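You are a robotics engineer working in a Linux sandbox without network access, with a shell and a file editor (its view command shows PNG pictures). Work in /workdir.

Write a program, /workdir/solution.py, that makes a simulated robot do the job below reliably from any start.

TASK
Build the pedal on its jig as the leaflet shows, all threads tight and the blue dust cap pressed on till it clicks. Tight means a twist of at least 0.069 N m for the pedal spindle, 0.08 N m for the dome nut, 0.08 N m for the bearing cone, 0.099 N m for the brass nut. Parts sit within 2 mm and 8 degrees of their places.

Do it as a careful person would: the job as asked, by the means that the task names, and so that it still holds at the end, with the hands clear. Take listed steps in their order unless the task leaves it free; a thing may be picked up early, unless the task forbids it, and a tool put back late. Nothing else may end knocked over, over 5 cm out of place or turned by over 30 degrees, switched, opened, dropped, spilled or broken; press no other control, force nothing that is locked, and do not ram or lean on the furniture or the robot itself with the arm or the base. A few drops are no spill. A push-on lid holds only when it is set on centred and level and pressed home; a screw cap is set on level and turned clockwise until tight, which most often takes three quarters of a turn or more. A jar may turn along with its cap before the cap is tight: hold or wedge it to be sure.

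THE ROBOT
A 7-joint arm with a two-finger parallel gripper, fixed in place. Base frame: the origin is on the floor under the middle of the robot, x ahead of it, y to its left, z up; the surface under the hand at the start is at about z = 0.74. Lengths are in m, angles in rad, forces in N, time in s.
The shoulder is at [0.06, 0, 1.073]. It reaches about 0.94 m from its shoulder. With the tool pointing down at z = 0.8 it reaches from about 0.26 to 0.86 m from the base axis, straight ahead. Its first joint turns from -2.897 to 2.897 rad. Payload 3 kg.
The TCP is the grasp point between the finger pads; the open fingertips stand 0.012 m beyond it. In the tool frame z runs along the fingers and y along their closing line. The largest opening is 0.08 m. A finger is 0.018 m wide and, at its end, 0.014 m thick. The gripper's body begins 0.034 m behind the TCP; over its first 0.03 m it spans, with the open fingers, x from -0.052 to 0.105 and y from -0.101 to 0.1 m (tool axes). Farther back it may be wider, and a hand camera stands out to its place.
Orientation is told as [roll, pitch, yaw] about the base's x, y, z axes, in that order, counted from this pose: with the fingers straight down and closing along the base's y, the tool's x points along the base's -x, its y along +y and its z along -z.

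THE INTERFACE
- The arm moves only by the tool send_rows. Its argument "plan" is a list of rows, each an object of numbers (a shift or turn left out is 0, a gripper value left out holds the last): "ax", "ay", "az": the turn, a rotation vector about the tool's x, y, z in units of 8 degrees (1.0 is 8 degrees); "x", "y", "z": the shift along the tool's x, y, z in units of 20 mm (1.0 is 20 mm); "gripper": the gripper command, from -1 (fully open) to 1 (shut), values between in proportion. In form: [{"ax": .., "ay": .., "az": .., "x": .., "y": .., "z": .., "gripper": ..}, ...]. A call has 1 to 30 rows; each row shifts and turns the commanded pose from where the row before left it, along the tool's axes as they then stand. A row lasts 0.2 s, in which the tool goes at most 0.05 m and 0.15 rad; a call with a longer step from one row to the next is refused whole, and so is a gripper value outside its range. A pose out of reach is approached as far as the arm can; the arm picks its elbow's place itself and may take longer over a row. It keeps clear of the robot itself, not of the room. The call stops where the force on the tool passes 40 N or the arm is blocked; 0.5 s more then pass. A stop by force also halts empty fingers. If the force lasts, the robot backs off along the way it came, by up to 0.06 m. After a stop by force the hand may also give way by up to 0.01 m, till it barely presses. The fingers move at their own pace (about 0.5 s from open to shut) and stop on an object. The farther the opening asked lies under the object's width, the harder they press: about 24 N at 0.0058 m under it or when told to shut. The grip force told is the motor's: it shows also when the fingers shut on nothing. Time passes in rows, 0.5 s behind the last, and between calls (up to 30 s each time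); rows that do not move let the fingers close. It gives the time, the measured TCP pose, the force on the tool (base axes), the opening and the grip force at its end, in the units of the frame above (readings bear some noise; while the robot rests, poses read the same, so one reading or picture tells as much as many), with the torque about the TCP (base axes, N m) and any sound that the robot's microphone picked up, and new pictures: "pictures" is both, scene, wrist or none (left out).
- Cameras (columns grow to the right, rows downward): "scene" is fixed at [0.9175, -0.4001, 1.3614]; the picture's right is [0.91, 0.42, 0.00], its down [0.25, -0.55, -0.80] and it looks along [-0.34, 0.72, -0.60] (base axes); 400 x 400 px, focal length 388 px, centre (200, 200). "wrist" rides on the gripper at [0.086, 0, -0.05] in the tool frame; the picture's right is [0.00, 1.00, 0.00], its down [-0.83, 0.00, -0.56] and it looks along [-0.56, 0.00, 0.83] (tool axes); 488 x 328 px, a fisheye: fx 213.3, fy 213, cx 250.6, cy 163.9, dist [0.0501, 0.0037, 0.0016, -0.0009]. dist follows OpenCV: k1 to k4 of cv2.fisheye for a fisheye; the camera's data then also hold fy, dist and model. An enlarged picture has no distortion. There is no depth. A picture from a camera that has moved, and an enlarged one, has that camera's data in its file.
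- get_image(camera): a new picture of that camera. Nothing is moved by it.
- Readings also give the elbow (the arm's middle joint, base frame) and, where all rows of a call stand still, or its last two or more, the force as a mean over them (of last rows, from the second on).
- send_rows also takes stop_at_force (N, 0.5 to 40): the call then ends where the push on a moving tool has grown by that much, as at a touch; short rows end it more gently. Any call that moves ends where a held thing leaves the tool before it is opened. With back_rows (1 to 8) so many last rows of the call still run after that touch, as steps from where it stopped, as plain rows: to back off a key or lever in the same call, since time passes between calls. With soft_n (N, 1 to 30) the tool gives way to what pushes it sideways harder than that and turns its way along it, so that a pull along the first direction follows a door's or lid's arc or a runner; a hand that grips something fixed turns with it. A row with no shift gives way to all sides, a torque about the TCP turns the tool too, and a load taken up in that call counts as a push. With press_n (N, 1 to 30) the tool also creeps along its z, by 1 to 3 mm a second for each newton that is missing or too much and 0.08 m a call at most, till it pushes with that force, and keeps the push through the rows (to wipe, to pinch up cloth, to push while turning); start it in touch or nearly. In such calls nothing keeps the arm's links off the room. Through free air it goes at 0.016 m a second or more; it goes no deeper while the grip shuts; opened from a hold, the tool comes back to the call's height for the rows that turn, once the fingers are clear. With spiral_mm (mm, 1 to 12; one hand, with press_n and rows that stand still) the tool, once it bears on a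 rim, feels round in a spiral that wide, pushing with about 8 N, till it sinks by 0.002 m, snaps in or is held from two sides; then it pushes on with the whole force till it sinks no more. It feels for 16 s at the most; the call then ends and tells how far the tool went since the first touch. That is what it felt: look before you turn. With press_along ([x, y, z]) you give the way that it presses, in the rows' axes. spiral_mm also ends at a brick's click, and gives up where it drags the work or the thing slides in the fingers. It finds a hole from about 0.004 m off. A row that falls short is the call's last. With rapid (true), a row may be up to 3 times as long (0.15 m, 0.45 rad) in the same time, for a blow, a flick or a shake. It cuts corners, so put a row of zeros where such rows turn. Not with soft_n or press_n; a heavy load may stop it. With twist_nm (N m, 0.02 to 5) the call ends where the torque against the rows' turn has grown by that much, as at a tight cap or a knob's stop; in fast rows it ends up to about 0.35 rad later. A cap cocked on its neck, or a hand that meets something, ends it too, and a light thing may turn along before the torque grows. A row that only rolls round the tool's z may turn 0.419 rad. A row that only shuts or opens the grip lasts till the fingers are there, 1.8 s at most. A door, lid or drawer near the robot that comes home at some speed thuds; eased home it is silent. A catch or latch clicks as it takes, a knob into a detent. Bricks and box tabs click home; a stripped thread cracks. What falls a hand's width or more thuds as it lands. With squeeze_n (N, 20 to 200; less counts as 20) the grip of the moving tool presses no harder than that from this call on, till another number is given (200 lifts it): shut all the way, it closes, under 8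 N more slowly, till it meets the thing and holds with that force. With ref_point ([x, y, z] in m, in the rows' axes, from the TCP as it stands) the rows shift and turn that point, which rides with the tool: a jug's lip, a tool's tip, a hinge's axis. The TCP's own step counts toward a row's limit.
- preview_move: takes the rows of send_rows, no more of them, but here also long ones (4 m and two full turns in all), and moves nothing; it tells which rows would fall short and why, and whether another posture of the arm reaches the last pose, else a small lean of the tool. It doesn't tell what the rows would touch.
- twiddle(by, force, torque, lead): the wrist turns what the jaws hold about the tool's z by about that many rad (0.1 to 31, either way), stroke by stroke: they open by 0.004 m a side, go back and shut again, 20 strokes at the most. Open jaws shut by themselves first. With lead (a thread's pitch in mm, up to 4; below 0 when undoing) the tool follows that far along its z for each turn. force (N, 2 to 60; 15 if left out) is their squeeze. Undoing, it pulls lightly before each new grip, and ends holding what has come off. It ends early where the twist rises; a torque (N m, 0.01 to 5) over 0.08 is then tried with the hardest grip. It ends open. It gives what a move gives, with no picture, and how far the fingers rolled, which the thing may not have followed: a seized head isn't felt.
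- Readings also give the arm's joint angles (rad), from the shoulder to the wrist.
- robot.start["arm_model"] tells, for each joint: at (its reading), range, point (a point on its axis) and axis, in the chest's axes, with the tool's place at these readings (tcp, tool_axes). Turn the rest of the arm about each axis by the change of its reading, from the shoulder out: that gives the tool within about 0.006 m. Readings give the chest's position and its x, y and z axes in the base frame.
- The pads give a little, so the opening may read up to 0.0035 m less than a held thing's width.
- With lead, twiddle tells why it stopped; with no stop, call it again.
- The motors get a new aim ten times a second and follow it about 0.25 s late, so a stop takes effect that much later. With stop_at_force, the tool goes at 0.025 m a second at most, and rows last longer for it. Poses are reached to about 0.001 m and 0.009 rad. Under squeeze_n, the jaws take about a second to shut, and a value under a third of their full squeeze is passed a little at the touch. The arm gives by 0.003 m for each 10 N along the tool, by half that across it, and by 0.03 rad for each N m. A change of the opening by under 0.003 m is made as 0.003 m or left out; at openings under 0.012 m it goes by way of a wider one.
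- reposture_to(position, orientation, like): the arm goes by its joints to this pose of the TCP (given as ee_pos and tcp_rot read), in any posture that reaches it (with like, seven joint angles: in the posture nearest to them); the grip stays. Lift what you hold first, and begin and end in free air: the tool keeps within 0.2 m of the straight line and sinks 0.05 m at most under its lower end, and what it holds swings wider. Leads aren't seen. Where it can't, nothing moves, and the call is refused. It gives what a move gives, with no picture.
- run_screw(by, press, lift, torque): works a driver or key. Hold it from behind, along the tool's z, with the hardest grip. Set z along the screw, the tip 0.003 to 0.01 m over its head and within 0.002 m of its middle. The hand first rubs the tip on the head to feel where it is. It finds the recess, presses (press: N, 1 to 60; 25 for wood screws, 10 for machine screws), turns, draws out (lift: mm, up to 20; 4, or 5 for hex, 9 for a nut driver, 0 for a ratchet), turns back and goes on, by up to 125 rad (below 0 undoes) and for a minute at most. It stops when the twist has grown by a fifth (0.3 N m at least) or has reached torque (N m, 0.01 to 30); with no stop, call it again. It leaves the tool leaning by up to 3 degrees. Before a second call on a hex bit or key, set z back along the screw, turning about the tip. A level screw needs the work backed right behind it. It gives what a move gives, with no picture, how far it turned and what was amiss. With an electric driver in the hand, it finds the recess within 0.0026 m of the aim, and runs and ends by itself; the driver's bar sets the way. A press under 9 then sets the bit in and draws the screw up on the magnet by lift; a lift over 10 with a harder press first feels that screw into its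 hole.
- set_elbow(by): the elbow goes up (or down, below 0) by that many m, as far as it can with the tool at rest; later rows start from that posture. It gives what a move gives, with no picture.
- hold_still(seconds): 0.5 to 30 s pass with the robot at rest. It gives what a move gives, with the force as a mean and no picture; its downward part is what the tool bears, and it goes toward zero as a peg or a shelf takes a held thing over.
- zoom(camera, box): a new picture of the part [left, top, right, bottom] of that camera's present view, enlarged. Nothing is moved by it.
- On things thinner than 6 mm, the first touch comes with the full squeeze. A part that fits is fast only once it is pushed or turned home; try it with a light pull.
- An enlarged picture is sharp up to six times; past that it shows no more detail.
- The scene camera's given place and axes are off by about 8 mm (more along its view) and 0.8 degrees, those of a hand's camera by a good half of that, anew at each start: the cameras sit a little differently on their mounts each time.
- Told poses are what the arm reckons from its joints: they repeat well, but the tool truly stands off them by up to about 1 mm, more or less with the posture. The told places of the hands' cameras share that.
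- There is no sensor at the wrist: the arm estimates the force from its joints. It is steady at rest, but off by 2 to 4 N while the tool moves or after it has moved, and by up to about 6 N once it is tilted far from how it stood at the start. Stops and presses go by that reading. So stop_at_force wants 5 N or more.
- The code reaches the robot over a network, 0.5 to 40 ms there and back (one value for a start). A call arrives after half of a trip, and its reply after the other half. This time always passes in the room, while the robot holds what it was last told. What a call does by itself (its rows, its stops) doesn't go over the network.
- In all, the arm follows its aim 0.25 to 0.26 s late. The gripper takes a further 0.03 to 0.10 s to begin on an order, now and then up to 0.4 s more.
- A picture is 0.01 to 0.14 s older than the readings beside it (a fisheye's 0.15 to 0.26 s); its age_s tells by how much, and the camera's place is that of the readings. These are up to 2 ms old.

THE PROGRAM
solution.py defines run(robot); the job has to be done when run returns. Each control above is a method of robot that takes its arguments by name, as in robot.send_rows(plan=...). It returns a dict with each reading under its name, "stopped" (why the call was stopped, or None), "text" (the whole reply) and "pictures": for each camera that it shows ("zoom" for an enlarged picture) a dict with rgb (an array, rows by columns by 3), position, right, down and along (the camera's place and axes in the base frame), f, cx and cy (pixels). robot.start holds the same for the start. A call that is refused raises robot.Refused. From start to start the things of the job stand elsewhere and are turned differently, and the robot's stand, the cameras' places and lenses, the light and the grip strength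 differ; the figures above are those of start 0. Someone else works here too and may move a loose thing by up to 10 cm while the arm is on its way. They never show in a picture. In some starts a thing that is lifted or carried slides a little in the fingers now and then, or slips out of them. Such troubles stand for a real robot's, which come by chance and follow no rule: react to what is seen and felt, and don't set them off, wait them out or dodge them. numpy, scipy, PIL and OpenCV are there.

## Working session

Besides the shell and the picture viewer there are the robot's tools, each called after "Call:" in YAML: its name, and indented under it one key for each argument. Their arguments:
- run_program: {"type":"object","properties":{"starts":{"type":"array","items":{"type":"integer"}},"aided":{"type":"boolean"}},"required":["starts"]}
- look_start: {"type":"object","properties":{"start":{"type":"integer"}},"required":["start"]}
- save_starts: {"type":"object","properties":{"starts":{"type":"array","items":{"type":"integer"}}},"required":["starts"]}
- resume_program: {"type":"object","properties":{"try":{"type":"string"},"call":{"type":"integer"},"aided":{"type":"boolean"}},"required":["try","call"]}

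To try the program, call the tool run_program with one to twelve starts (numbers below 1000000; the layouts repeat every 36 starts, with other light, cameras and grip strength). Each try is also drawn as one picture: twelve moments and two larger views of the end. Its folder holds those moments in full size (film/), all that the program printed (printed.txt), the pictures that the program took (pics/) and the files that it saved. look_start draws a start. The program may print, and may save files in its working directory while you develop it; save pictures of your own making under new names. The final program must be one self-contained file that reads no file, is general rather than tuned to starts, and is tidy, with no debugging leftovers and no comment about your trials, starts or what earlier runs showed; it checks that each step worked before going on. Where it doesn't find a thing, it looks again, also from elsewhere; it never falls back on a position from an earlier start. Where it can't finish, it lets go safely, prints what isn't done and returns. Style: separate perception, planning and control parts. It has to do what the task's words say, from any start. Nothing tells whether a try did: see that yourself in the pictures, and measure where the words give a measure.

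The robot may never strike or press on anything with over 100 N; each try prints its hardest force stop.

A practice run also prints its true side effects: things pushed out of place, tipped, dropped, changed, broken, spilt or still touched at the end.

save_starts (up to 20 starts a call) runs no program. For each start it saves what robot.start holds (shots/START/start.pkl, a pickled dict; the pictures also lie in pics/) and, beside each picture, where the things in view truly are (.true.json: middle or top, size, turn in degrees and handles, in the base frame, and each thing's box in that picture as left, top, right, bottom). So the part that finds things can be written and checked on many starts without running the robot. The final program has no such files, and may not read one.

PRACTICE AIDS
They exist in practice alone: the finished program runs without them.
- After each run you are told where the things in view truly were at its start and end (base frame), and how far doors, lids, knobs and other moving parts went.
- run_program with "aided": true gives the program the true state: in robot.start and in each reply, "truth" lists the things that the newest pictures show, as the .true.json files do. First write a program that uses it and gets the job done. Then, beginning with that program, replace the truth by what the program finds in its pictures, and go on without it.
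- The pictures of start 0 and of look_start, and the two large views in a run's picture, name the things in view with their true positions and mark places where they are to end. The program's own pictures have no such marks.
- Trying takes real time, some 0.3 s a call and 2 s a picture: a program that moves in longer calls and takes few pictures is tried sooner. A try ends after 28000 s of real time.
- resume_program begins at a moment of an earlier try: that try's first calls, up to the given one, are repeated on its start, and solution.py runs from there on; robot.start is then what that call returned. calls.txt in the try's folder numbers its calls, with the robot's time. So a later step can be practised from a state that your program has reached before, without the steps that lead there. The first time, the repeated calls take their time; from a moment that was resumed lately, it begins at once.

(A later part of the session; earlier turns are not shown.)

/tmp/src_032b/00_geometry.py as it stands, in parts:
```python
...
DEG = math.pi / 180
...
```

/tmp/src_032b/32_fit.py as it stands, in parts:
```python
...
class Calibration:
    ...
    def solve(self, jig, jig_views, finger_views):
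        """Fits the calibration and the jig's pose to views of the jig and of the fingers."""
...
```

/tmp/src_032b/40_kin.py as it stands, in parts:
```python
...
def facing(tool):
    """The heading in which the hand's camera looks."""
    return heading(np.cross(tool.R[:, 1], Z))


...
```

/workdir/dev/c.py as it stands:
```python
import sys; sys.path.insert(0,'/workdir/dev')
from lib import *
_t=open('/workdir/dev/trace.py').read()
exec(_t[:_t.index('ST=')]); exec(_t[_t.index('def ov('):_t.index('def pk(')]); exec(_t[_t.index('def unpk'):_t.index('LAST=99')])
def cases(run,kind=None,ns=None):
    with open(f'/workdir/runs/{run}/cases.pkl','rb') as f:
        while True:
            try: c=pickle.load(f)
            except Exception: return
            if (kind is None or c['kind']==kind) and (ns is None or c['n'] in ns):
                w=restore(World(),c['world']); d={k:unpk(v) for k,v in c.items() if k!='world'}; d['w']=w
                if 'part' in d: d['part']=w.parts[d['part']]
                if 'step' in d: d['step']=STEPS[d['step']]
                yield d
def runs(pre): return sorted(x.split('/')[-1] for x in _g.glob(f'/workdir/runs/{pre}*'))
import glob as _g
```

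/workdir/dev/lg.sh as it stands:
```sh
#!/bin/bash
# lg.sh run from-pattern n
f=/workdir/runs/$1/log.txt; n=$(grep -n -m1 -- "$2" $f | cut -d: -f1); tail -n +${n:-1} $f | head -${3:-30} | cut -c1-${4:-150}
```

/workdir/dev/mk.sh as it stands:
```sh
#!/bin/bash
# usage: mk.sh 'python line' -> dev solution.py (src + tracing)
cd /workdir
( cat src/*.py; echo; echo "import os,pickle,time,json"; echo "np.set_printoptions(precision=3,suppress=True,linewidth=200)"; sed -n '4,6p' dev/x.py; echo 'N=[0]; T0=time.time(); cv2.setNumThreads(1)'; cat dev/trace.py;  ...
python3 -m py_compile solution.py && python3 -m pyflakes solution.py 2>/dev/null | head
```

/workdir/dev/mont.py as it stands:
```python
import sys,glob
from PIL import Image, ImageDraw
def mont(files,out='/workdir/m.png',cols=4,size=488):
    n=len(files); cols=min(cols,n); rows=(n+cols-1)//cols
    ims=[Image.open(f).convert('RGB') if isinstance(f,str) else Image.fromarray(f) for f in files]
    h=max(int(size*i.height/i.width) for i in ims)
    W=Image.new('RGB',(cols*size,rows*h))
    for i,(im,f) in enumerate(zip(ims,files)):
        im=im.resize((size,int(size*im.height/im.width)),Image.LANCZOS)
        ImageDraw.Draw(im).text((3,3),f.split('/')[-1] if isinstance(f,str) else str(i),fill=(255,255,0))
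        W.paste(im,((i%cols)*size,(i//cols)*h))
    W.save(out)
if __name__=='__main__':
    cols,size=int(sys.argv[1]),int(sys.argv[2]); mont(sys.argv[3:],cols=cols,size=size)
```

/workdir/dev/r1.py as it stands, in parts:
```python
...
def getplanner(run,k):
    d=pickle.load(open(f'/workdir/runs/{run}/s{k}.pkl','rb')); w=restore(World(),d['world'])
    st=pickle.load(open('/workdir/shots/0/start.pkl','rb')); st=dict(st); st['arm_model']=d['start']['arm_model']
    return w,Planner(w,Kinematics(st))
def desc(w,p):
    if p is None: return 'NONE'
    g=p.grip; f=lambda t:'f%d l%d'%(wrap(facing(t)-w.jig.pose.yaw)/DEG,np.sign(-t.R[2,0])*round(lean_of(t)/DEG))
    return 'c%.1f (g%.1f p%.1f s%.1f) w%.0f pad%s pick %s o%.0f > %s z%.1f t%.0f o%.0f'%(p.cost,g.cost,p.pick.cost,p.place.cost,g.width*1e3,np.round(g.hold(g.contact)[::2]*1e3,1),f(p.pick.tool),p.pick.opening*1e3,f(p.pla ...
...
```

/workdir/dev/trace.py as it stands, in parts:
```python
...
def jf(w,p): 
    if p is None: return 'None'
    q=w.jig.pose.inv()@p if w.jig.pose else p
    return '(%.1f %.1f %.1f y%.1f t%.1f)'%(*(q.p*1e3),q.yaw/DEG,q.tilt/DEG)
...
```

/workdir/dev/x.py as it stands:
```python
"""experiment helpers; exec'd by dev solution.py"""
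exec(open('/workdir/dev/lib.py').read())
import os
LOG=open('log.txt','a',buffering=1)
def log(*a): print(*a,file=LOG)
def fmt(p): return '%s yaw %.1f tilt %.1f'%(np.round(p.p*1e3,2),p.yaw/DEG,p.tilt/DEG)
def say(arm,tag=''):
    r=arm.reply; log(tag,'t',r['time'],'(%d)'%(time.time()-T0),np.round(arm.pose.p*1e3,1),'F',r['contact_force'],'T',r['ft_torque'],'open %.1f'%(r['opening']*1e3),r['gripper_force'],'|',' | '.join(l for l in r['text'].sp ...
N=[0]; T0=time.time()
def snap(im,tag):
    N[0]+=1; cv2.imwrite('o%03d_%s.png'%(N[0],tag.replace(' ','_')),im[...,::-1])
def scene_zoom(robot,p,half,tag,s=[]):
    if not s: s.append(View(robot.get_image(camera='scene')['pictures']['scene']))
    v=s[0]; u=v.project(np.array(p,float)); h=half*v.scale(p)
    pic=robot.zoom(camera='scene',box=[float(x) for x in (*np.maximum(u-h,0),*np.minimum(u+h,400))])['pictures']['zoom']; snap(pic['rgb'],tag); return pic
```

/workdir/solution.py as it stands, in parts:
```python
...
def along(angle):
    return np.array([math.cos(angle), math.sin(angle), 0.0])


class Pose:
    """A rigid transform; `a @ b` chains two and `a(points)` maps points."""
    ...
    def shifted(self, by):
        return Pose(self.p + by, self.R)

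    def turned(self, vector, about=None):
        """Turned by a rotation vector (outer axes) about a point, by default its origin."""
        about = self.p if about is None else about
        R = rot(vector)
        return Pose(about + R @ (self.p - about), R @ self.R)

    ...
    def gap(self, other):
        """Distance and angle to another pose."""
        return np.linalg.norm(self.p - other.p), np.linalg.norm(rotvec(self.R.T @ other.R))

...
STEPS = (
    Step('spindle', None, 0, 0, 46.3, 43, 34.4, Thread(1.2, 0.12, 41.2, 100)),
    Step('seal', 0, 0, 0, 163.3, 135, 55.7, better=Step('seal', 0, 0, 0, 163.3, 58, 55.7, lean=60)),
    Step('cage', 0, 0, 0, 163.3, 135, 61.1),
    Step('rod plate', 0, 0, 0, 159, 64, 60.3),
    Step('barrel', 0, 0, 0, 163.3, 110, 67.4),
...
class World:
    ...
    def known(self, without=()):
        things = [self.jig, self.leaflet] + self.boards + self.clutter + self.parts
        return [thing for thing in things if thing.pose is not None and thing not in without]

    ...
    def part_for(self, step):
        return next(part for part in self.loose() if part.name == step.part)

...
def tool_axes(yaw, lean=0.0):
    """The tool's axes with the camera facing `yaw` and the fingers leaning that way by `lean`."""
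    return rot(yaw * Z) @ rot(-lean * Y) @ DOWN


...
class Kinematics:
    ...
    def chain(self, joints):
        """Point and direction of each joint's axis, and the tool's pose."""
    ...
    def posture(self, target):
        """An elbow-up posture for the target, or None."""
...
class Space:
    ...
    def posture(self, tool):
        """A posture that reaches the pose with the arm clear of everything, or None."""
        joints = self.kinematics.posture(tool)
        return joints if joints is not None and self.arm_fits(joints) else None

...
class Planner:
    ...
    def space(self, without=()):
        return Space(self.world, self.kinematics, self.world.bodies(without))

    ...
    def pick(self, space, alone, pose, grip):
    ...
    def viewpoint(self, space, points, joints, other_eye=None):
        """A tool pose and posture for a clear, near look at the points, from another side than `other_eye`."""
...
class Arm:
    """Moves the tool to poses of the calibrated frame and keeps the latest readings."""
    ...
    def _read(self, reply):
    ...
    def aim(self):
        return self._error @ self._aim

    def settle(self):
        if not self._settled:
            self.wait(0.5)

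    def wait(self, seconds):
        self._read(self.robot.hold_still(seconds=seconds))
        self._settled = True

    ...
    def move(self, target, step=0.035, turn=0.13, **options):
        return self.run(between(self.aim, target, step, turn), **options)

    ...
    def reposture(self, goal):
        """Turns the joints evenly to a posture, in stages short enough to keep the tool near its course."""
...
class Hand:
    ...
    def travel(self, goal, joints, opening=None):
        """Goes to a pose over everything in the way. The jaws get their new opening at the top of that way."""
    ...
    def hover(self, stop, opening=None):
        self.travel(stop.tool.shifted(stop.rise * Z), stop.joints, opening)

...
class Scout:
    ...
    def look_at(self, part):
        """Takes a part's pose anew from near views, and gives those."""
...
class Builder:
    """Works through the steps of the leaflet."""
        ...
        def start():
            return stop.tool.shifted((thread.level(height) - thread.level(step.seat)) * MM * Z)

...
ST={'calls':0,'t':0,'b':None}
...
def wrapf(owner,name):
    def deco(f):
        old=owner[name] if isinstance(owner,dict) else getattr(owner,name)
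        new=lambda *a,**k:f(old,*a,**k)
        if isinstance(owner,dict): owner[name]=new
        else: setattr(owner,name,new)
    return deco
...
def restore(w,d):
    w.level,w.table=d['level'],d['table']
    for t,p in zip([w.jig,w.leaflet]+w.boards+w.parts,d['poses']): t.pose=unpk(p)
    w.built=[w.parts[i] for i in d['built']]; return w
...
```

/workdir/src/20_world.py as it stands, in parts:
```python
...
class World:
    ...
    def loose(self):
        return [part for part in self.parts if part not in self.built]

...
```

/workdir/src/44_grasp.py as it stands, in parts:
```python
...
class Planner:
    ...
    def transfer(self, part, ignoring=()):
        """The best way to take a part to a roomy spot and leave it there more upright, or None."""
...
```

```bash
cd /workdir; dev/lg.sh 033_start78 'survey #1' 3 420; grep -n "STEP 11" runs/033_start78/log.txt | head -2; dev/lg.sh 033_start78 'STEP 10' 40 200 | grep -v "line #\|seat #\|twiddle"; grep -n "^ *59[5-9]\|^ *60[0-4]" runs/033_start78/calls.txt | cut -c1-200
```

```text
  40  54 survey #1 10.4s rod plate (18.1 -72.8 1.9 y-134.9 t6.0); cap (165.5 162.2 28.3 y-135.1 t179.7); block (99.2 -124.3 9.5 y-121.5 t0.2); block (-16.8 86.7 -0.1 y167.0 t0.2); dome nut (264.6 127.1 -0.1 y81.8 t3.5); dome nut (291.5 45.2 -0.2 y47.9 t2.9)
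  40  54 awkward ['dome nut', 'cap']
  61  57  look #2 dome nut s0.82 flat (265.0 126.3 0.1 y80.6 t0.1) moved 0.8 0.4s
 935 593 == STEP 10 dome nut real 1298 cpu 125
 941 596  look #87 dome nut s0.80 flat (265.0 126.3 0.1 y80.8 t0.1) moved 0.1 0.3s
 941 596  plan fitting dome nut NONE 0.0s
 944 599  look #88 dome nut s0.79 flat (265.0 126.3 0.1 y80.4 t0.1) moved 0.0 0.3s
 944 599  plan transfer dome nut c8.5 w11 pad[-6 10] pick f-129 l-35 o21 > f-174 l-35 z0 o21 0.1s
 953 602 TROUBLE the arm fell short o21.2 F0.0
 954 603 == STEP 10 dome nut real 1321 cpu 126
 962 608  look #89 dome nut s0.78 flat (265.2 126.8 0.1 y-39.0 t0.1) moved 0.5 0.4s
 962 608  plan fitting dome nut NONE 0.0s
 964 611  look #90 dome nut s0.79 flat (265.2 126.8 0.1 y80.9 t0.1) moved 0.0 0.4s
 964 611  plan transfer dome nut NONE 0.1s
 964 611  plan transfer dome nut NONE 0.1s
 964 611  plan fitting dome nut NONE 0.0s
 968 614  look #91 dome nut s0.80 flat (265.3 126.4 0.1 y80.4 t0.2) moved 0.5 0.3s
 968 614  plan fitting dome nut NONE 0.0s
 971 617  look #92 dome nut s0.80 flat (265.1 126.3 0.1 y80.2 t0.2) moved 0.2 0.3s
 971 617  plan transfer dome nut c8.5 w11 pad[-6 10] pick f-129 l-35 o21 > f-174 l-35 z0 o21 0.1s
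 980 620 TROUBLE the arm fell short o20.7 F0.0
 981 621 == STEP 10 dome nut real 1354 cpu 129
 989 626  look #93 dome nut s0.78 flat (265.3 126.7 0.1 y-39.1 t0.2) moved 0.5 0.4s
 989 626  plan fitting dome nut NONE 0.0s
 991 629  look #94 dome nut s0.78 flat (265.4 127.0 0.1 y-39.2 t0.1) moved 0.3 0.4s
 991 629  plan transfer dome nut NONE 0.1s
 991 629  plan transfer dome nut NONE 0.1s
 991 629  plan fitting dome nut NONE 0.0s
 994 632  look #95 dome nut s0.79 flat (265.4 127.1 0.1 y80.8 t0.1) moved 0.1 0.3s
 994 632  plan fitting dome nut NONE 0.0s
 997 635  look #96 dome nut s0.82 flat (264.9 126.5 0.1 y80.7 t0.2) moved 0.8 0.3s
 997 635  plan transfer dome nut c8.5 w11 pad[-6 10] pick f-129 l-35 o21 > f-174 l-35 z0 o21 0.1s
1007 638 TROUBLE the arm fell short o20.7 F0.0
1008 639 == STEP 10 dome nut real 1387 cpu 131
1016 644  look #97 dome nut s0.78 flat (265.4 126.8 0.1 y80.7 t0.1) moved 0.6 0.4s
1016 644  plan fitting dome nut NONE 0.0s
1020 647  look #98 dome nut s0.80 flat (265.3 126.3 0.1 y80.6 t0.1) moved 0.5 0.3s
1020 647  plan transfer dome nut c8.5 w11 pad[-6 10] pick f-129 l-35 o21 > f-174 l-35 z0 o21 0.1s
1030 650 TROUBLE the arm fell short o20.7 F0.1
1030 651 == STEP 10 dome nut real 1414 cpu 132
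1039 656  look #99 dome nut s0.78 flat (265.3 126.8 0.1 y80.9 t0.2) moved 0.5 0.3s
1039 656  plan fitting dome nut NONE 0.0s
1042 659  look #100 dome nut s0.79 flat (264.9 126.4 0.1 y80.5 t0.1) moved 0.6 0.3s
595:595 941.9 s hold_still
596:596 941.9 s zoom
597:597 943.0 s send_rows
598:598 944.0 s hold_still
599:599 944.0 s zoom
600:600 945.3 s send_rows
601:601 950.7 s reposture_to
602:602 953.8 s send_rows
603:603 954.7 s send_rows
604:604 956.1 s send_rows
```

```bash
cd /workdir; dev/lg.sh 033_start78 'survey #1' 30 170 | tail -27| grep -v "align\|hold #\|took\|conf" | head -16;  dev/lg.sh 033_start122 'survey #1' 2 420; dev/lg.sh 033_start122 'STEP 10' 8 150; python3 dev/mont.py 1 1400 runs/033_start78/o001_survey.jpg runs/033_start122/o001_survey.jpg; ls -la m.png
```

```text
  61  57  plan transfer dome nut NONE 0.4s
  61  57  plan transfer dome nut NONE 0.1s
  61  57  plan transfer dome nut NONE 0.1s
  61  57  plan transfer dome nut c8.5 w11 pad[-6 10] pick f-129 l-35 o21 > f160 l-35 z0 o21 0.1s
  64  60  look #3 cap s0.81 flat (166.5 162.3 28.1 y-135.1 t179.9) moved 1.1 0.5s
  64  60  plan transfer cap c22.0 w31 pad[0 8] pick f-75 l-45 o41 > f165 l30 z22 o41 17.8s
 116  82  release (-86.0 -143.4 20.8 y-104.0 t105.0)
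 124  87  look #6 cap s0.78 flat (-78.5 -145.4 15.5 y-103.8 t90.3) moved 7.2 0.3s
 124  87  plan transfer cap c7.4 w31 pad[0 8] pick f166 l-40 o41 > f105 l30 z6 o41 1.3s
 156 108  release (-98.2 -144.7 5.5 y-164.1 t19.9)
 162 113  look #9 cap s0.89 flat (-96.7 -150.3 0.0 y-164.1 t0.1) moved 10.6 0.3s
 162 113 awkward ['dome nut']
 171 116  look #10 dome nut s0.83 flat (264.9 126.3 0.1 y80.5 t0.2) moved 0.1 0.3s
 171 116  plan transfer dome nut NONE 0.1s
 171 116  plan transfer dome nut NONE 0.1s
 171 116  plan transfer dome nut c8.5 w11 pad[-6 10] pick f-129 l-35 o21 > f160 l-35 z0 o21 0.1s
  44  56 survey #1 9.9s rod plate (-279.9 94.3 0.1 y86.0 t0.2); cap (-6.1 -53.4 -0.0 y45.1 t0.5); block (292.7 -182.7 1.1 y-13.1 t0.3); block (-38.9 98.7 -0.7 y24.9 t0.2); dome nut (30.8 109.4 -0.4 y88.3 t2.1); dome nut (259.8 123.7 0.4 y60.3 t6.0)
  44  56 awkward ['block', 'dome nut']
 884 559 == STEP 10 dome nut real 1251 cpu 121
 892 562  look #83 dome nut s0.79 flat (30.7 108.9 0.1 y85.0 t0.1) moved 0.5 0.3s
 892 562  plan fitting dome nut NONE 3.4s
 892 562  plan fitting dome nut NONE 3.4s
 901 565  look #84 dome nut s0.79 flat (30.7 108.9 0.1 y85.1 t0.1) moved 0.0 0.3s
 901 565  plan transfer dome nut NONE 4.0s
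 901 565  plan fitting dome nut NONE 4.2s
 912 568  look #85 dome nut s0.79 flat (30.7 108.9 0.1 y85.0 t0.1) moved 0.0 0.3s
-rw-r--r-- 1 agent agent 1581720 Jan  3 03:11 m.png
```

View /workdir/m.png

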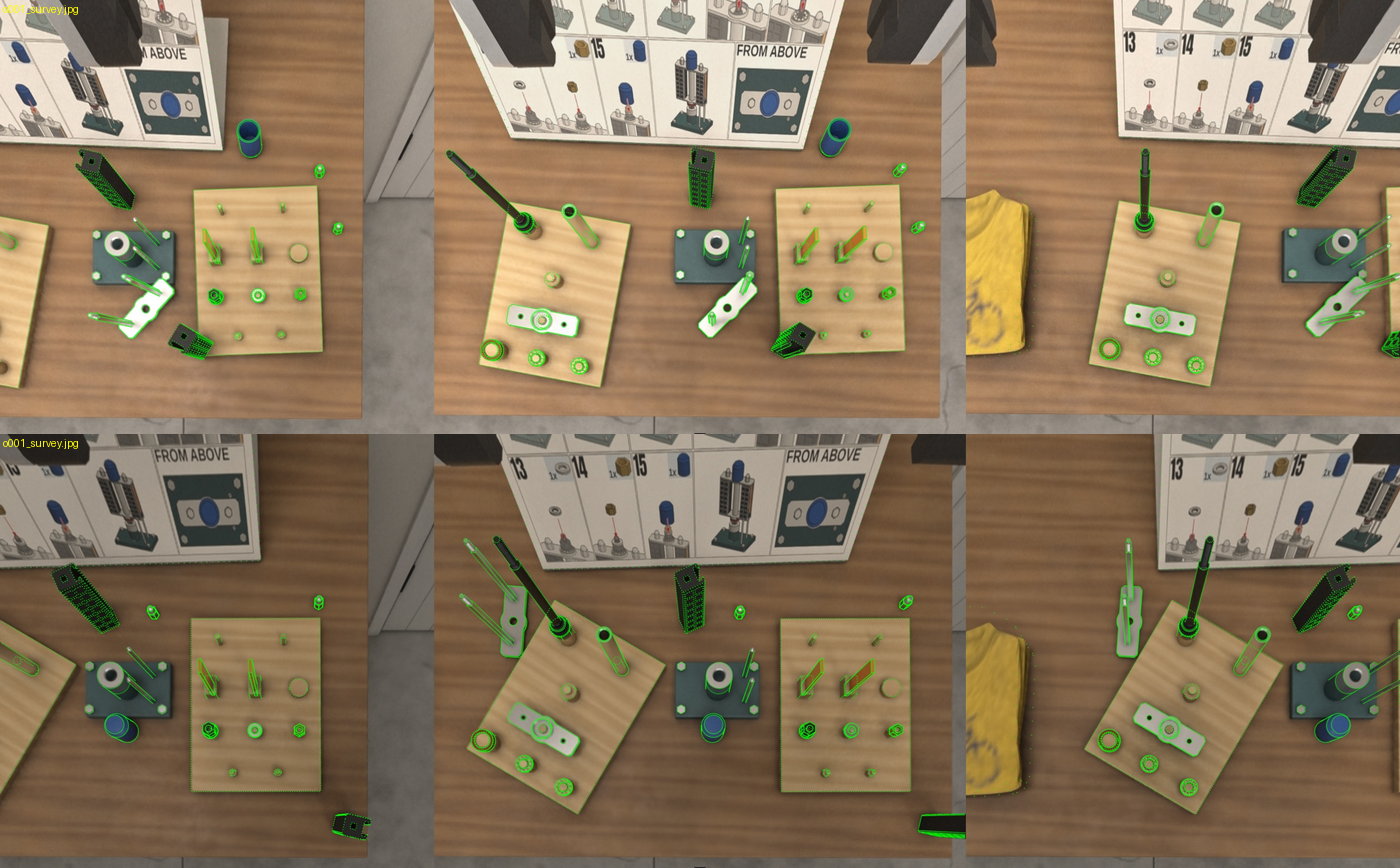

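```bash
cd /workdir/dev; cat > r4.py <<'E'
from r1 import *
for run,k in (('033_start78',10),('033_start122',0)):
    w,pl=getplanner(run,k); K=pl.kinematics
    print(K.low,K.high)
    for p in w.loose():
        if p.name=='dome nut':
            plan=pl.transfer(p); print(jf(w,p.pose),np.round(p.pose.p,3),'r',np.linalg.norm((p.pose.p-K.shoulder)[:2]),desc(w,plan))
            if plan:
                s=plan.pick; print(np.round(s.joints,2),np.round(K.solve(s.tool,s.joints),2),s.tool.p,facing(s.tool)/DEG,s.rise)
E
OMP_NUM_THREADS=1 python3 r4.py; grep -n "short" ../runs/033_start78/log.txt | head -3; cat base.py | head -40
```

```text
[-2.802 -1.668 -2.802  0.56  -2.802 -0.516 -3.588] [2.802 1.668 2.802 2.977 2.802 3.064 2.017]
(264.9 126.3 0.1 y80.5 t0.2) [0.924 0.182 0.74 ] r 0.8828131517567239 c8.5 (g4.0 p3.1 s1.4) w11 pad[-5.5 10.3] pick f-129 l-35 o21 > f-174 l-35 z0.3 t0 o21
[ 0.22  1.42 -0.03  0.73 -0.12  0.38 -2.91] [ 0.22  1.53 -0.03  0.57 -0.11  0.43 -2.92] [0.922 0.182 0.757] -174.42907846246524 0.02
(291.5 45.2 -0.2 y47.9 t2.9) [0.885 0.106 0.739] r 0.8321112123192734 c3.2 (g2.0 p1.0 s0.3) w11 pad[-5.   9.3] pick f-162 l-17 o21 > f125 l-15 z0.3 t0 o21
[ 0.16  1.27 -0.02  0.86 -0.19  0.75 -2.39] [ 0.16  1.33 -0.02  0.81 -0.19  0.75 -2.39] [0.887 0.105 0.755] 153.07248870653808 0.02
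[-2.802 -1.668 -2.802  0.56  -2.802 -0.516 -3.588] [2.802 1.668 2.802 2.977 2.802 3.064 2.017]
(30.8 109.4 -0.4 y88.3 t2.1) [0.746 0.335 0.739] r 0.7635070574675874 c1.1 (g0.9 p0.1 s0.0) w11 pad[-4.5  8.5] pick f58 l-3 o21 > f164 l-5 z0.3 t0 o21
[0.45 1.11 0.01 1.07 0.01 1.01 0.21] [0.45 1.16 0.01 1.04 0.01 0.99 0.21] [0.742 0.334 0.754] 13.166324473933944 0.02
(259.9 123.1 0.0 y121.3 t0.1) [0.918 0.182 0.74 ] r 0.876869173007348 NONE
41: 202 137  lower short 3.2 [1.8, 0.8, 0.2] [ 0.43  0.53  0.02  1.83 -0.01  0.78 -2.86]
150: 776 464  lower short 2.2 [0.2, 0.7, 3.3] [ 0.17  0.52  0.25  1.73 -0.2   0.92 -1.83]
154: 788 476  lower short 1.9 [-1.9, -1.1, 3.8] [ 0.17  0.52  0.26  1.72 -0.19  0.92 -1.84]
import math, time, os, pickle
import numpy as np, cv2
from scipy.spatial.transform import Rotation as Rot
R0=np.diag([-1.,1.,-1.])
def rpy2R(r): return Rot.from_euler('xyz',r).as_matrix()@R0
def R2rpy(R): return Rot.from_matrix(R@R0).as_euler('xyz')
def Rz(a): return Rot.from_euler('z',a).as_matrix()
def toolR(yaw,pitch=0.,roll=0.):
    # pitch>0: fingers lean away from the camera side (outward)
    return rpy2R([roll,-pitch,yaw])
class Arm:
    def __init__(s,robot):
        s.r=robot; s.upd(robot.start)
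        p=robot.start['pictures'].get('wrist') if robot.start.get('pictures') else None
        if p is None or 'dist' not in p:
            p=robot.get_image(camera='wrist')['pictures']['wrist']
        s.fish=p
        s.camp=s.R.T@(np.array(p['position'])-s.p)
        s.camR=s.R.T@np.array([p['right'],p['down'],p['along']]).T
        s.log=[]
    def upd(s,o):
        s.o=o; s.p=np.array(o['ee_pos']); s.R=rpy2R(o['tcp_rot']); return o
    def rows(s,p,R,step=0.04,ang=0.13,grip=None):
        dp=np.array(p)-s.p; rv=Rot.from_matrix(s.R.T@R).as_rotvec()
        n=max(1,int(math.ceil(max(np.linalg.norm(dp)/step,np.linalg.norm(rv)/ang))))
        rows=[];Rc=s.R.copy()
        for i in range(n):
            d=Rc.T@dp/n/0.02; a=rv/n/math.radians(8)
            row=dict(x=d[0],y=d[1],z=d[2],ax=a[0],ay=a[1],az=a[2])
            row={k:float(v) for k,v in row.items()}
            if grip is not None: row['gripper']=grip
            rows.append(row); Rc=Rc@Rot.from_rotvec(rv/n).as_matrix()
        return rows
    def go(s,p,R=None,step=0.04,ang=0.13,grip=None,**kw):
        R=s.R if R is None else R
        while True:
            rows=s.rows(p,R,step,ang,grip)
            o=s.upd(s.r.send_rows(plan=rows[:30],**kw))
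            if o['stopped']: print('STOP',o['stopped']); break
            if len(rows)<=30: break
```

```bash
cd /workdir; cat > dev/t20.py <<'E'
def run(robot):
    arm=Arm(robot); K=arm.kinematics
    def show(tag,T): print(tag,'err',np.round((arm.pose.p-T.p)*1e3,1),'%.1f'%(arm.pose.gap(T)[1]/DEG),np.round(arm.joints,2),np.round(K.solve(T,arm.joints),2) if K.solve(T,arm.joints) is not None else None)
    class Spy:
        Refused=robot.Refused
        def __getattr__(s,n):
            def f(**k):
                r=getattr(robot,n)(**k)
                for l in r['text'].split('\n'):
                    if 'short' in l or 'reach' in l or 'limit' in l: print('   ',n,l[:260])
                return r
            return f
    arm.robot=Spy()
    b=-70*DEG
    arm.move(arm.aim.shifted(0.1*Z))
    for lean,r,side in ((-35,0.881,-6),(-45,0.881,0),(-30,0.86,0),(35,0.881,180),(25,0.87,180)):
        T=Pose([*(K.shoulder+r*along(b))[:2],0.757],tool_axes(b+(180+side)*DEG,lean*DEG))
        top=T.shifted(0.14*Z); q=K.posture(top); print('==',lean,r,None if q is None else np.round(q,2))
        if q is None: continue
        print(arm.reposture(q)); show('top',top)
        for h in (0.06,0.04,0.02,0.01,0):
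            st=arm.move(T.shifted(h*Z),0.01); arm.settle(); show('h%.2f %s'%(h,st),T.shifted(h*Z))
        arm.move(top,0.02)
E
cat src/*.py dev/t20.py > solution.py
```

```text
(no output)
```

Call:
run_program:
  starts: [78]

```text
start 78: the program ran to its end; ended at 81 s after 62 calls; force stops 0; side effects: none; picture: runs/035_start78/film.png
truly, at the start (base frame, m): red seal ring middle [0.335, 0.396, 0.766], turned -55.0 degrees; ball cage middle [0.369, 0.347, 0.764], turned -55.0 degrees; ball cage middle [0.404, 0.298, 0.764], turned -55.0 degrees; rod plate middle [0.604, 0.213, 0.784], turned -180.0 degrees; pedal barrel middle [0.537, 0.414, 0.785], turned -55.0 degrees; rubber block middle [0.695, 0.355, 0.775], turned 122.0 degrees; amber reflector middle [0.731, 0.194, 0.779], turned -43.0 degrees; rubber block middle [0.626, 0.12, 0.785], turned -166.0 degrees; amber reflector middle [0.773, 0.155, 0.779], turned -43.0 degrees; cup plate middle [0.412, 0.376, 0.767], turned -55.0 degrees; cone washer middle [0.733, 0.111, 0.763], turned -43.0 degrees; pedal spindle middle [0.488, 0.484, 0.816], turned -55.0 degrees; dome nut middle [0.924, 0.182, 0.746], turned -84.0 degrees; dome nut middle [0.885, 0.105, 0.746], turned -180.0 degrees; bearing cone middle [0.69, 0.15, 0.766], turned -43.0 degrees; brass nut middle [0.775, 0.072, 0.763], turned -43.0 degrees
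truly, at the end (base frame, m): red seal ring middle [0.335, 0.396, 0.766], turned -55.0 degrees; ball cage middle [0.369, 0.347, 0.764], turned -55.0 degrees; ball cage middle [0.404, 0.298, 0.764], turned -55.0 degrees; rod plate middle [0.604, 0.213, 0.784], turned -180.0 degrees; pedal barrel middle [0.537, 0.414, 0.785], turned -55.0 degrees; rubber block middle [0.695, 0.355, 0.775], turned 122.0 degrees; amber reflector middle [0.731, 0.194, 0.779], turned -43.0 degrees; rubber block middle [0.626, 0.12, 0.785], turned -166.0 degrees; amber reflector middle [0.773, 0.155, 0.779], turned -43.0 degrees; cup plate middle [0.412, 0.376, 0.767], turned -55.0 degrees; cone washer middle [0.733, 0.111, 0.763], turned -43.0 degrees; pedal spindle middle [0.488, 0.484, 0.816], turned -55.0 degrees; dome nut middle [0.924, 0.182, 0.746], turned -84.0 degrees; dome nut middle [0.885, 0.105, 0.746], turned -180.0 degrees; bearing cone middle [0.69, 0.15, 0.766], turned -43.0 degrees; brass nut middle [0.775, 0.072, 0.763], turned -43.0 degrees
.04  0.76 -0.12  0.11 -3.07] [-1.25  1.48  0.04  0.76 -0.12  0.11 -3.07]
== -30 0.86 [-1.22  1.02  0.    1.12  0.    0.48 -3.14]
None
top err [ 0.2  0.  -0.5] 0.3 [-1.24  1.02  0.03  1.12 -0.04  0.48 -3.12] [-1.24  1.02  0.03  1.12 -0.04  0.48 -3.12]
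h0.06 None err [0.3 0.2 0.1] 0.3 [-1.24  1.18  0.03  1.03 -0.06  0.4  -3.12] [-1.24  1.18  0.03  1.03 -0.05  0.4  -3.11]
h0.04 None err [ 0.4  0.  -0.3] 0.3 [-1.24  1.23  0.03  1.   -0.06  0.39 -3.11] [-1.24  1.23  0.03  0.99 -0.06  0.39 -3.11]
h0.02 None err [0.4 0.1 0. ] 0.3 [-1.24  1.28  0.03  0.95 -0.06  0.38 -3.11] [-1.24  1.29  0.03  0.94 -0.06  0.39 -3.11]
h0.01 None err [ 0.3  0.3 -0.1] 0.3 [-1.24  1.32  0.03  0.92 -0.06  0.38 -3.11] [-1.24  1.32  0.04  0.92 -0.06  0.39 -3.11]
h0.00 None err [ 0.4 -0.3 -0.2] 0.3 [-1.24  1.35  0.04  0.88 -0.07  0.39 -3.11] [-1.24  1.35  0.04  0.88 -0.06  0.39 -3.11]
== 35 0.881 [-1.22  1.1  -0.    1.02 -0.    0.42  0.  ]
None
top err [0.9 0.3 0.6] 0.3 [-1.2   1.1  -0.03  1.01  0.04  0.42 -0.01] [-1.21  1.1  -0.03  1.02  0.04  0.42 -0.02]
h0.06 None err [0.5 0.1 0.1] 0.3 [-1.2   1.28 -0.03  0.88  0.04  0.37 -0.01] [-1.21  1.28 -0.03  0.89  0.04  0.36 -0.02]
h0.04 None err [ 0.2 -0.  -0.1] 0.3 [-1.2   1.35 -0.03  0.82  0.04  0.37 -0.01] [-1.21  1.34 -0.03  0.83  0.05  0.36 -0.02]
h0.02 None err [ 0.5 -0.   0.1] 0.3 [-1.21  1.42 -0.03  0.74  0.04  0.38 -0.01] [-1.21  1.42 -0.03  0.74  0.05  0.37 -0.02]
h0.01 None err [ 0.6 -0.3  0.6] 0.3 [-1.21  1.47 -0.03  0.67  0.04  0.4  -0.01] [-1.21  1.46 -0.03  0.69  0.05  0.38 -0.02]
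h0.00 None err [-0.1 -0.4  0.2] 0.3 [-1.21  1.53 -0.03  0.57  0.04  0.43 -0.01] [-1.21  1.52 -0.03  0.6   0.05  0.41 -0.02]
== 25 0.87 [-1.22  1.12  0.    0.89 -0.    0.69  0.  ]
None
top err [ 0.3 -0.2 -0.5] 0.3 [-1.2   1.12 -0.05  0.89  0.05  0.7  -0.01] [-1.2   1.12 -0.04  0.89  0.05  0.69 -0.02]
h0.06 None err [ 0.2 -0.1  0.3] 0.3 [-1.2   1.3  -0.05  0.77  0.05  0.64 -0.01] [-1.2   1.29 -0.04  0.78  0.06  0.63 -0.02]
h0.04 None err [ 0.4 -0.1  0.1] 0.3 [-1.2   1.36 -0.05  0.71  0.05  0.64 -0.01] [-1.2   1.36 -0.04  0.71  0.06  0.63 -0.02]
h0.02 None err [ 1.  -1.  -0.1] 0.3 [-1.2   1.48 -0.05  0.54  0.05  0.69 -0.01] [-1.21  1.45 -0.04  0.6   0.06  0.66 -0.02]
h0.01 None err [0.1 0.4 0.1] 0.2 [-1.21  1.54 -0.04  0.45  0.03  0.71  0.  ] None
    send_rows out of reach, approached as far as the arm can: row 1 (row 1: the arm is stretched; short by 0.01 m and 0.0 rad)
h0.00 None err [ 0.   0.4 10.1] 0.2 [-1.21  1.54 -0.04  0.45  0.03  0.71  0.  ] None
```

```bash
cd /workdir; head -24 runs/035_start78/printed.txt | cut -c1-230
```

```text
== -35 0.881 [-1.21  1.1  -0.02  1.01 -0.11  0.43 -2.94]
None
top err [0.9 0.2 0.2] 0.3 [-1.2   1.1  -0.04  1.   -0.09  0.44 -2.94] [-1.2   1.1  -0.03  1.01 -0.09  0.43 -2.95]
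h0.06 None err [ 0.8  0.7 -0.1] 0.3 [-1.2   1.28 -0.04  0.88 -0.1   0.38 -2.92] [-1.2   1.28 -0.03  0.88 -0.11  0.37 -2.93]
h0.04 None err [1.  0.8 0.3] 0.3 [-1.2   1.34 -0.04  0.82 -0.11  0.38 -2.92] [-1.21  1.34 -0.03  0.82 -0.11  0.37 -2.93]
h0.02 None err [-0.  -0.4  0.3] 0.3 [-1.21  1.43 -0.03  0.72 -0.11  0.4  -2.92] [-1.21  1.42 -0.03  0.73 -0.11  0.38 -2.93]
h0.01 None err [ 0.1 -0.1  0.1] 0.3 [-1.21  1.47 -0.03  0.66 -0.11  0.41 -2.93] [-1.21  1.47 -0.03  0.67 -0.11  0.4  -2.93]
h0.00 None err [-0.  -0.3  0. ] 0.3 [-1.21  1.55 -0.03  0.55 -0.1   0.45 -2.93] [-1.21  1.53 -0.03  0.58 -0.1   0.43 -2.94]
== -45 0.881 [-1.22  1.08  0.    1.15  0.    0.13 -3.14]
None
top err [-0.7 -0.5  0.1] 0.2 [-1.25  1.08  0.03  1.14 -0.09  0.13 -3.08] [-1.25  1.08  0.03  1.14 -0.09  0.13 -3.08]
h0.06 None err [ 0.1 -0.   0.2] 0.1 [-1.25  1.27  0.03  1.   -0.11  0.08 -3.06] [-1.25  1.27  0.03  1.   -0.11  0.08 -3.07]
h0.04 None err [-0.   0.1  0. ] 0.1 [-1.25  1.34  0.03  0.94 -0.12  0.08 -3.06] [-1.25  1.33  0.03  0.94 -0.12  0.08 -3.06]
h0.02 None err [ 0.1 -0.3 -0.4] 0.1 [-1.25  1.4   0.04  0.86 -0.12  0.09 -3.06] [-1.25  1.4   0.04  0.87 -0.12  0.09 -3.06]
h0.01 None err [ 0.1 -0.1 -0.3] 0.1 [-1.25  1.44  0.04  0.82 -0.12  0.1  -3.06] [-1.25  1.44  0.04  0.82 -0.12  0.1  -3.06]
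h0.00 None err [ 0.4 -0.1 -0.1] 0.1 [-1.25  1.49  0.04  0.76 -0.12  0.11 -3.07] [-1.25  1.48  0.04  0.76 -0.12  0.11 -3.07]
== -30 0.86 [-1.22  1.02  0.    1.12  0.    0.48 -3.14]
None
top err [ 0.2  0.  -0.5] 0.3 [-1.24  1.02  0.03  1.12 -0.04  0.48 -3.12] [-1.24  1.02  0.03  1.12 -0.04  0.48 -3.12]
h0.06 None err [0.3 0.2 0.1] 0.3 [-1.24  1.18  0.03  1.03 -0.06  0.4  -3.12] [-1.24  1.18  0.03  1.03 -0.05  0.4  -3.11]
h0.04 None err [ 0.4  0.  -0.3] 0.3 [-1.24  1.23  0.03  1.   -0.06  0.39 -3.11] [-1.24  1.23  0.03  0.99 -0.06  0.39 -3.11]
h0.02 None err [0.4 0.1 0. ] 0.3 [-1.24  1.28  0.03  0.95 -0.06  0.38 -3.11] [-1.24  1.29  0.03  0.94 -0.06  0.39 -3.11]
h0.01 None err [ 0.3  0.3 -0.1] 0.3 [-1.24  1.32  0.03  0.92 -0.06  0.38 -3.11] [-1.24  1.32  0.04  0.92 -0.06  0.39 -3.11]
h0.00 None err [ 0.4 -0.3 -0.2] 0.3 [-1.24  1.35  0.04  0.88 -0.07  0.39 -3.11] [-1.24  1.35  0.04  0.88 -0.06  0.39 -3.11]
```

```bash
cd /workdir; cat > dev/t21.py <<'E'
def run(robot):
    ST['start']=robot.start; robot=Spy(robot); b=Builder(robot); w=b.world; arm=b.arm
    d=pickle.load(open('/workdir/runs/033_start78/s10.pkl','rb')); restore(w,d['world']); arm.calibration.values=d['world']['cal']
    T=Pose().turned(-85*DEG*Z,arm.kinematics.shoulder)
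    for t in w.known(): t.pose=T@t.pose
    w.table=T(w.table); arm.move(arm.aim.shifted(0.15*Z)); arm.reposture(arm.kinematics.posture(Pose([0.3,-0.4,1.15],tool_axes(-1))))
    p=w.part_for(STEPS[10]); v=b.planner.viewpoint(b.planner.space(),p.pose(p.shape.sample),arm.joints); b.hand.travel(*v,0.08)
    plan=b.planner.transfer(p); print(arm.joints,plan.pick.joints)
    for n in ('run','reposture'):
        @wrapf(Arm,n)
        def _(old,s,a,*r,n=n,**k):
            x=old(s,a,*r,**k); g=a[-1] if n=='run' else s.kinematics.chain(a)[2]; print(n,len(a),x,np.round((s.pose.p-g.p)*1e3,1),s.pose.gap(g)[1]/DEG,s.joints,a if n!='run' else ''); return x
    try: b.hand.hover(plan.pick,plan.pick.opening)
    except Trouble as e: print(e)
    g=plan.pick.tool.shifted(plan.pick.rise*Z); print((arm.pose.p-g.p)*1e3); arm.wait(1); print((arm.pose.p-g.p)*1e3,arm.pose.gap(g)[1]/DEG)
E
dev/mk.sh ''; cat dev/t21.py >> solution.py
```

```text
(no output)
```

Call:
run_program:
  starts: [78]

```text
start 78: the program ran to its end; ended at 20 s after 8 calls; force stops 0; side effects: none; picture: runs/036_start78/film.png
truly, at the start (base frame, m): red seal ring middle [0.335, 0.396, 0.766], turned -55.0 degrees; ball cage middle [0.369, 0.347, 0.764], turned -55.0 degrees; ball cage middle [0.404, 0.298, 0.764], turned -55.0 degrees; rod plate middle [0.604, 0.213, 0.784], turned -180.0 degrees; pedal barrel middle [0.537, 0.414, 0.785], turned -55.0 degrees; rubber block middle [0.695, 0.355, 0.775], turned 122.0 degrees; amber reflector middle [0.731, 0.194, 0.779], turned -43.0 degrees; rubber block middle [0.626, 0.12, 0.785], turned -166.0 degrees; amber reflector middle [0.773, 0.155, 0.779], turned -43.0 degrees; cup plate middle [0.412, 0.376, 0.767], turned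 -55.0 degrees; cone washer middle [0.733, 0.111, 0.763], turned -43.0 degrees; pedal spindle middle [0.488, 0.484, 0.816], turned -55.0 degrees; dome nut middle [0.924, 0.182, 0.746], turned -84.0 degrees; dome nut middle [0.885, 0.105, 0.746], turned -180.0 degrees; bearing cone middle [0.69, 0.15, 0.766], turned -43.0 degrees; brass nut middle [0.775, 0.072, 0.763], turned -43.0 degrees
truly, at the end (base frame, m): red seal ring middle [0.335, 0.396, 0.766], turned -55.0 degrees; ball cage middle [0.369, 0.347, 0.764], turned -55.0 degrees; ball cage middle [0.404, 0.298, 0.764], turned -55.0 degrees; rod plate middle [0.604, 0.213, 0.784], turned -180.0 degrees; pedal barrel middle [0.537, 0.414, 0.785], turned -55.0 degrees; rubber block middle [0.695, 0.355, 0.775], turned 122.0 degrees; amber reflector middle [0.731, 0.194, 0.779], turned -43.0 degrees; rubber block middle [0.626, 0.12, 0.785], turned -166.0 degrees; amber reflector middle [0.773, 0.155, 0.779], turned -43.0 degrees; cup plate middle [0.412, 0.376, 0.767], turned -55.0 degrees; cone washer middle [0.733, 0.111, 0.763], turned -43.0 degrees; pedal spindle middle [0.488, 0.484, 0.816], turned -55.0 degrees; dome nut middle [0.924, 0.182, 0.746], turned -84.0 degrees; dome nut middle [0.885, 0.105, 0.746], turned -180.0 degrees; bearing cone middle [0.69, 0.15, 0.766], turned -43.0 degrees; brass nut middle [0.775, 0.072, 0.763], turned -43.0 degrees
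[-1.084  1.049 -0.22   1.084  0.007  0.724  0.572] [-1.261  1.42  -0.031  0.732 -0.121  0.382 -2.913]
run 1 None [ 0.  -0.   0.4] 0.271052533285865 [-1.084  1.049 -0.22   1.087  0.007  0.721  0.571] 
reposture 7 None [-0.2 -0.1 -0.3] 0.14474376511472284 [-1.271  1.173 -0.009  0.97  -0.155  0.393 -2.899] [-1.258  1.173 -0.029  0.97  -0.121  0.393 -2.919]
run 11 None [-0.1 -0.1  0.5] 0.11191000770996089 [-1.272  1.417 -0.009  0.735 -0.161  0.382 -2.894] 
[-0.095 -0.086  0.524]
[-0.096  0.014  0.425] 0.1119238299659768
```

```bash
cd /workdir; grep -n "\*" runs/033_start78/log.txt | grep -v "TOUCH\|twiddle" | cut -c1-250 | head; cat > dev/t21.py <<'E'
def run(robot):
    d=pickle.load(open('/workdir/runs/033_start78/s10.pkl','rb'))
    for k,v in d['start'].items(): robot.start[k]=v
    ST['start']=robot.start; robot=Spy(robot); b=Builder(robot); w=b.world; arm=b.arm
    restore(w,d['world']); arm.calibration.values=d['world']['cal']; arm._read(robot.start)
    p=w.part_for(STEPS[10]); b.scout.look_at(p)
    plan=b.planner.transfer(p); print(arm.joints,plan.pick.joints)
    for n in ('run','reposture'):
        @wrapf(Arm,n)
        def _(old,s,a,*r,n=n,**k):
            x=old(s,a,*r,**k); g=a[-1] if n=='run' else s.kinematics.chain(a)[2]; print(n,len(a),x,np.round((s.pose.p-g.p)*1e3,1),s.pose.gap(g)[1]/DEG,s.joints,a if n!='run' else '',ST['F']); return x
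    try: b.hand.hover(plan.pick,plan.pick.opening)
    except Trouble as e: print(e)
    g=plan.pick.tool.shifted(plan.pick.rise*Z); print((arm.pose.p-g.p)*1e3); print(robot.hold_still(seconds=1)['text']); robot.get_image(camera='scene'); robot.get_image(camera='wrist')
E
dev/mk.sh ''; cat dev/t21.py >> solution.py
```

```text
(no output)
```

Call:
resume_program:
  try: "033_start78"
  call: 593

```text
start 78: the program ran to its end; ended at 953 s after 9 calls; force stops 1, the hardest at 40 N; side effects: pedal outer plate is still touched; picture: runs/037_start78/film.png
truly, at the start (base frame, m): red seal ring middle [0.335, 0.396, 0.766], turned -55.0 degrees; ball cage middle [0.369, 0.347, 0.764], turned -55.0 degrees; ball cage middle [0.404, 0.298, 0.764], turned -55.0 degrees; rod plate middle [0.604, 0.213, 0.784], turned -180.0 degrees; pedal barrel middle [0.537, 0.414, 0.785], turned -55.0 degrees; rubber block middle [0.695, 0.355, 0.775], turned 122.0 degrees; amber reflector middle [0.731, 0.194, 0.779], turned -43.0 degrees; rubber block middle [0.626, 0.12, 0.785], turned -166.0 degrees; amber reflector middle [0.773, 0.155, 0.779], turned -43.0 degrees; cup plate middle [0.412, 0.376, 0.767], turned -55.0 degrees; cone washer middle [0.733, 0.111, 0.763], turned -43.0 degrees; pedal spindle middle [0.488, 0.484, 0.816], turned -55.0 degrees; dome nut middle [0.924, 0.182, 0.746], turned -84.0 degrees; dome nut middle [0.885, 0.105, 0.746], turned -180.0 degrees; bearing cone middle [0.69, 0.15, 0.766], turned -43.0 degrees; brass nut middle [0.775, 0.072, 0.763], turned -43.0 degrees
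truly, at the end (base frame, m): ball cage middle [0.404, 0.298, 0.764], turned -55.0 degrees; rod plate middle [0.647, 0.279, 0.843], turned 136.0 degrees; rubber block middle [0.623, 0.302, 0.843], turned 136.0 degrees; cone washer middle [0.733, 0.111, 0.763], turned -43.0 degrees; dome nut middle [0.924, 0.182, 0.746], turned -84.0 degrees; dome nut middle [0.885, 0.105, 0.746], turned -180.0 degrees; bearing cone middle [0.69, 0.15, 0.766], turned -43.0 degrees; brass nut middle [0.775, 0.072, 0.763], turned -43.0 degrees; blue dust cap middle [0.472, 0.241, 0.754], turned -134.0 degrees; rubber parts board middle [0.76, 0.14, 0.753], turned -43.0 degrees; pedal leaflet middle [0.773, 0.52, 0.873], turned -47.0 degrees
[ 0.494  1.108 -0.38   1.016  0.164  0.789  0.616] [ 0.222  1.422 -0.03   0.729 -0.12   0.384 -2.916]
run 1 None [-0.1 -0.7 -0.8] 0.5264880253825986 [ 0.494  1.108 -0.38   1.016  0.164  0.789  0.616]  [-0.5, 1.4, -0.3]
reposture 7 None [ 0.4 -0.   0.3] 0.2002956651370581 [ 0.202  1.175  0.009  0.963 -0.176  0.396 -2.896] [ 0.225  1.173 -0.028  0.968 -0.12   0.394 -2.922] [0.5, -0.4, -2.0]
run 11 None [ 3.9 -4.1 11.6] 1.1142291388000987 [ 0.197  1.408  0.01   0.733 -0.187  0.379 -2.887]  [2.8, 0.8, 0.6]
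the arm fell short
[ 3.888 -4.064 11.63 ]
time: 953.0
ee_pos: [0.9264, 0.178, 0.7882]
tcp_rot: [-0.007, 0.63, -3.053]
contact_force: [2.9, 0.7, 0.5]
mean force: [2.86, 0.76, 0.48]
ft_torque: [-0.04, 0.36, 0.22]
opening: 0.0212
gripper_force: 0.0
joint angles: [0.195, 1.408, 0.012, 0.731, -0.185, 0.379, -2.889]
elbow: [0.3791, 0.064, 1.043]
the forearm leant on something, up to 30 N
chest position: [-0.0006, -0.0005, 1.073]
chest axes: [[1.0, 0.0, 0.0004], [0.0, 1.0, 0.0005], [-0.0004, -0.0005, 1.0]]
stops so far: 1, the hardest at 40 N
```

```bash
cd /workdir; ls runs/037_start78/pics runs/037_start78/film; grep -l "leant" runs/03*/log.txt; grep -h "leant" runs/03*/log.txt | head -3; cd dev; cat > r5.py <<'E'
from r1 import *
w,pl=getplanner('033_start78',10); K=pl.kinematics
q=np.array([0.195, 1.408, 0.012, 0.731, -0.185, 0.379, -2.889]); P,A,T=K.chain(q); print(np.round(P,4)); print(np.round(A,3)); print(T.p)
P,A,T=K.chain(np.zeros(7)); print(np.round(P,4)); print(np.round(A,3)); print(T.p,T.R)
E
python3 r5.py
```

```text
runs/037_start78/film:
00_0s.png
01_34s.png
02_90s.png
03_130s.png
04_170s.png
05_245s.png
06_315s.png
07_449s.png
08_557s.png
09_765s.png
10_900s.png
11_953s.png

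runs/037_start78/pics:
643_zoom.json
643_zoom.png
646_zoom.json
646_zoom.png
652_scene.json
652_scene.png
653_wrist.json
653_wrist.png
runs/032_start79/log.txt
 402 219   * send_rows z35.6 F [2.5, -1.3, 2.2] o39.5 the forearm leant on something, up to 30 N | stopped in row 7: the arm was blocked; the commanded pose is now the measured one
 405 221   * send_rows z36.2 F [1.9, 0.6, 2.2] o27.4 the forearm leant on something, up to 17 N | stopped in row 1: the arm was blocked; the commanded pose is now the measured one
[[0.06  0.    1.073]
 [0.06  0.    1.073]
 [0.366 0.06  1.124]
 [0.379 0.064 1.042]
 [0.74  0.138 0.905]
 [0.74  0.138 0.905]
 [0.869 0.172 0.869]]
[[ 0.     0.     1.   ]
 [-0.194  0.981  0.   ]
 [ 0.968  0.191  0.162]
 [-0.196  0.981  0.012]
 [ 0.825  0.171 -0.538]
 [-0.29   0.946 -0.144]
 [ 0.587  0.058 -0.807]]
[0.927 0.178 0.789]
[[ 0.06   0.     1.073]
 [ 0.06   0.     1.073]
 [ 0.06  -0.     1.389]
 [ 0.142  0.     1.389]
 [ 0.06   0.     1.773]
 [ 0.06   0.     1.773]
 [-0.028  0.     1.88 ]]
[[ 0.  0.  1.]
 [-0.  1.  0.]
 [-0. -0.  1.]
 [ 0.  1. -0.]
 [-0.  0.  1.]
 [ 0.  1. -0.]
 [-0.  0.  1.]]
[-0.028  0.     1.98 ] [[ 1.  0. -0.]
 [-0.  1.  0.]
 [ 0. -0.  1.]]
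```

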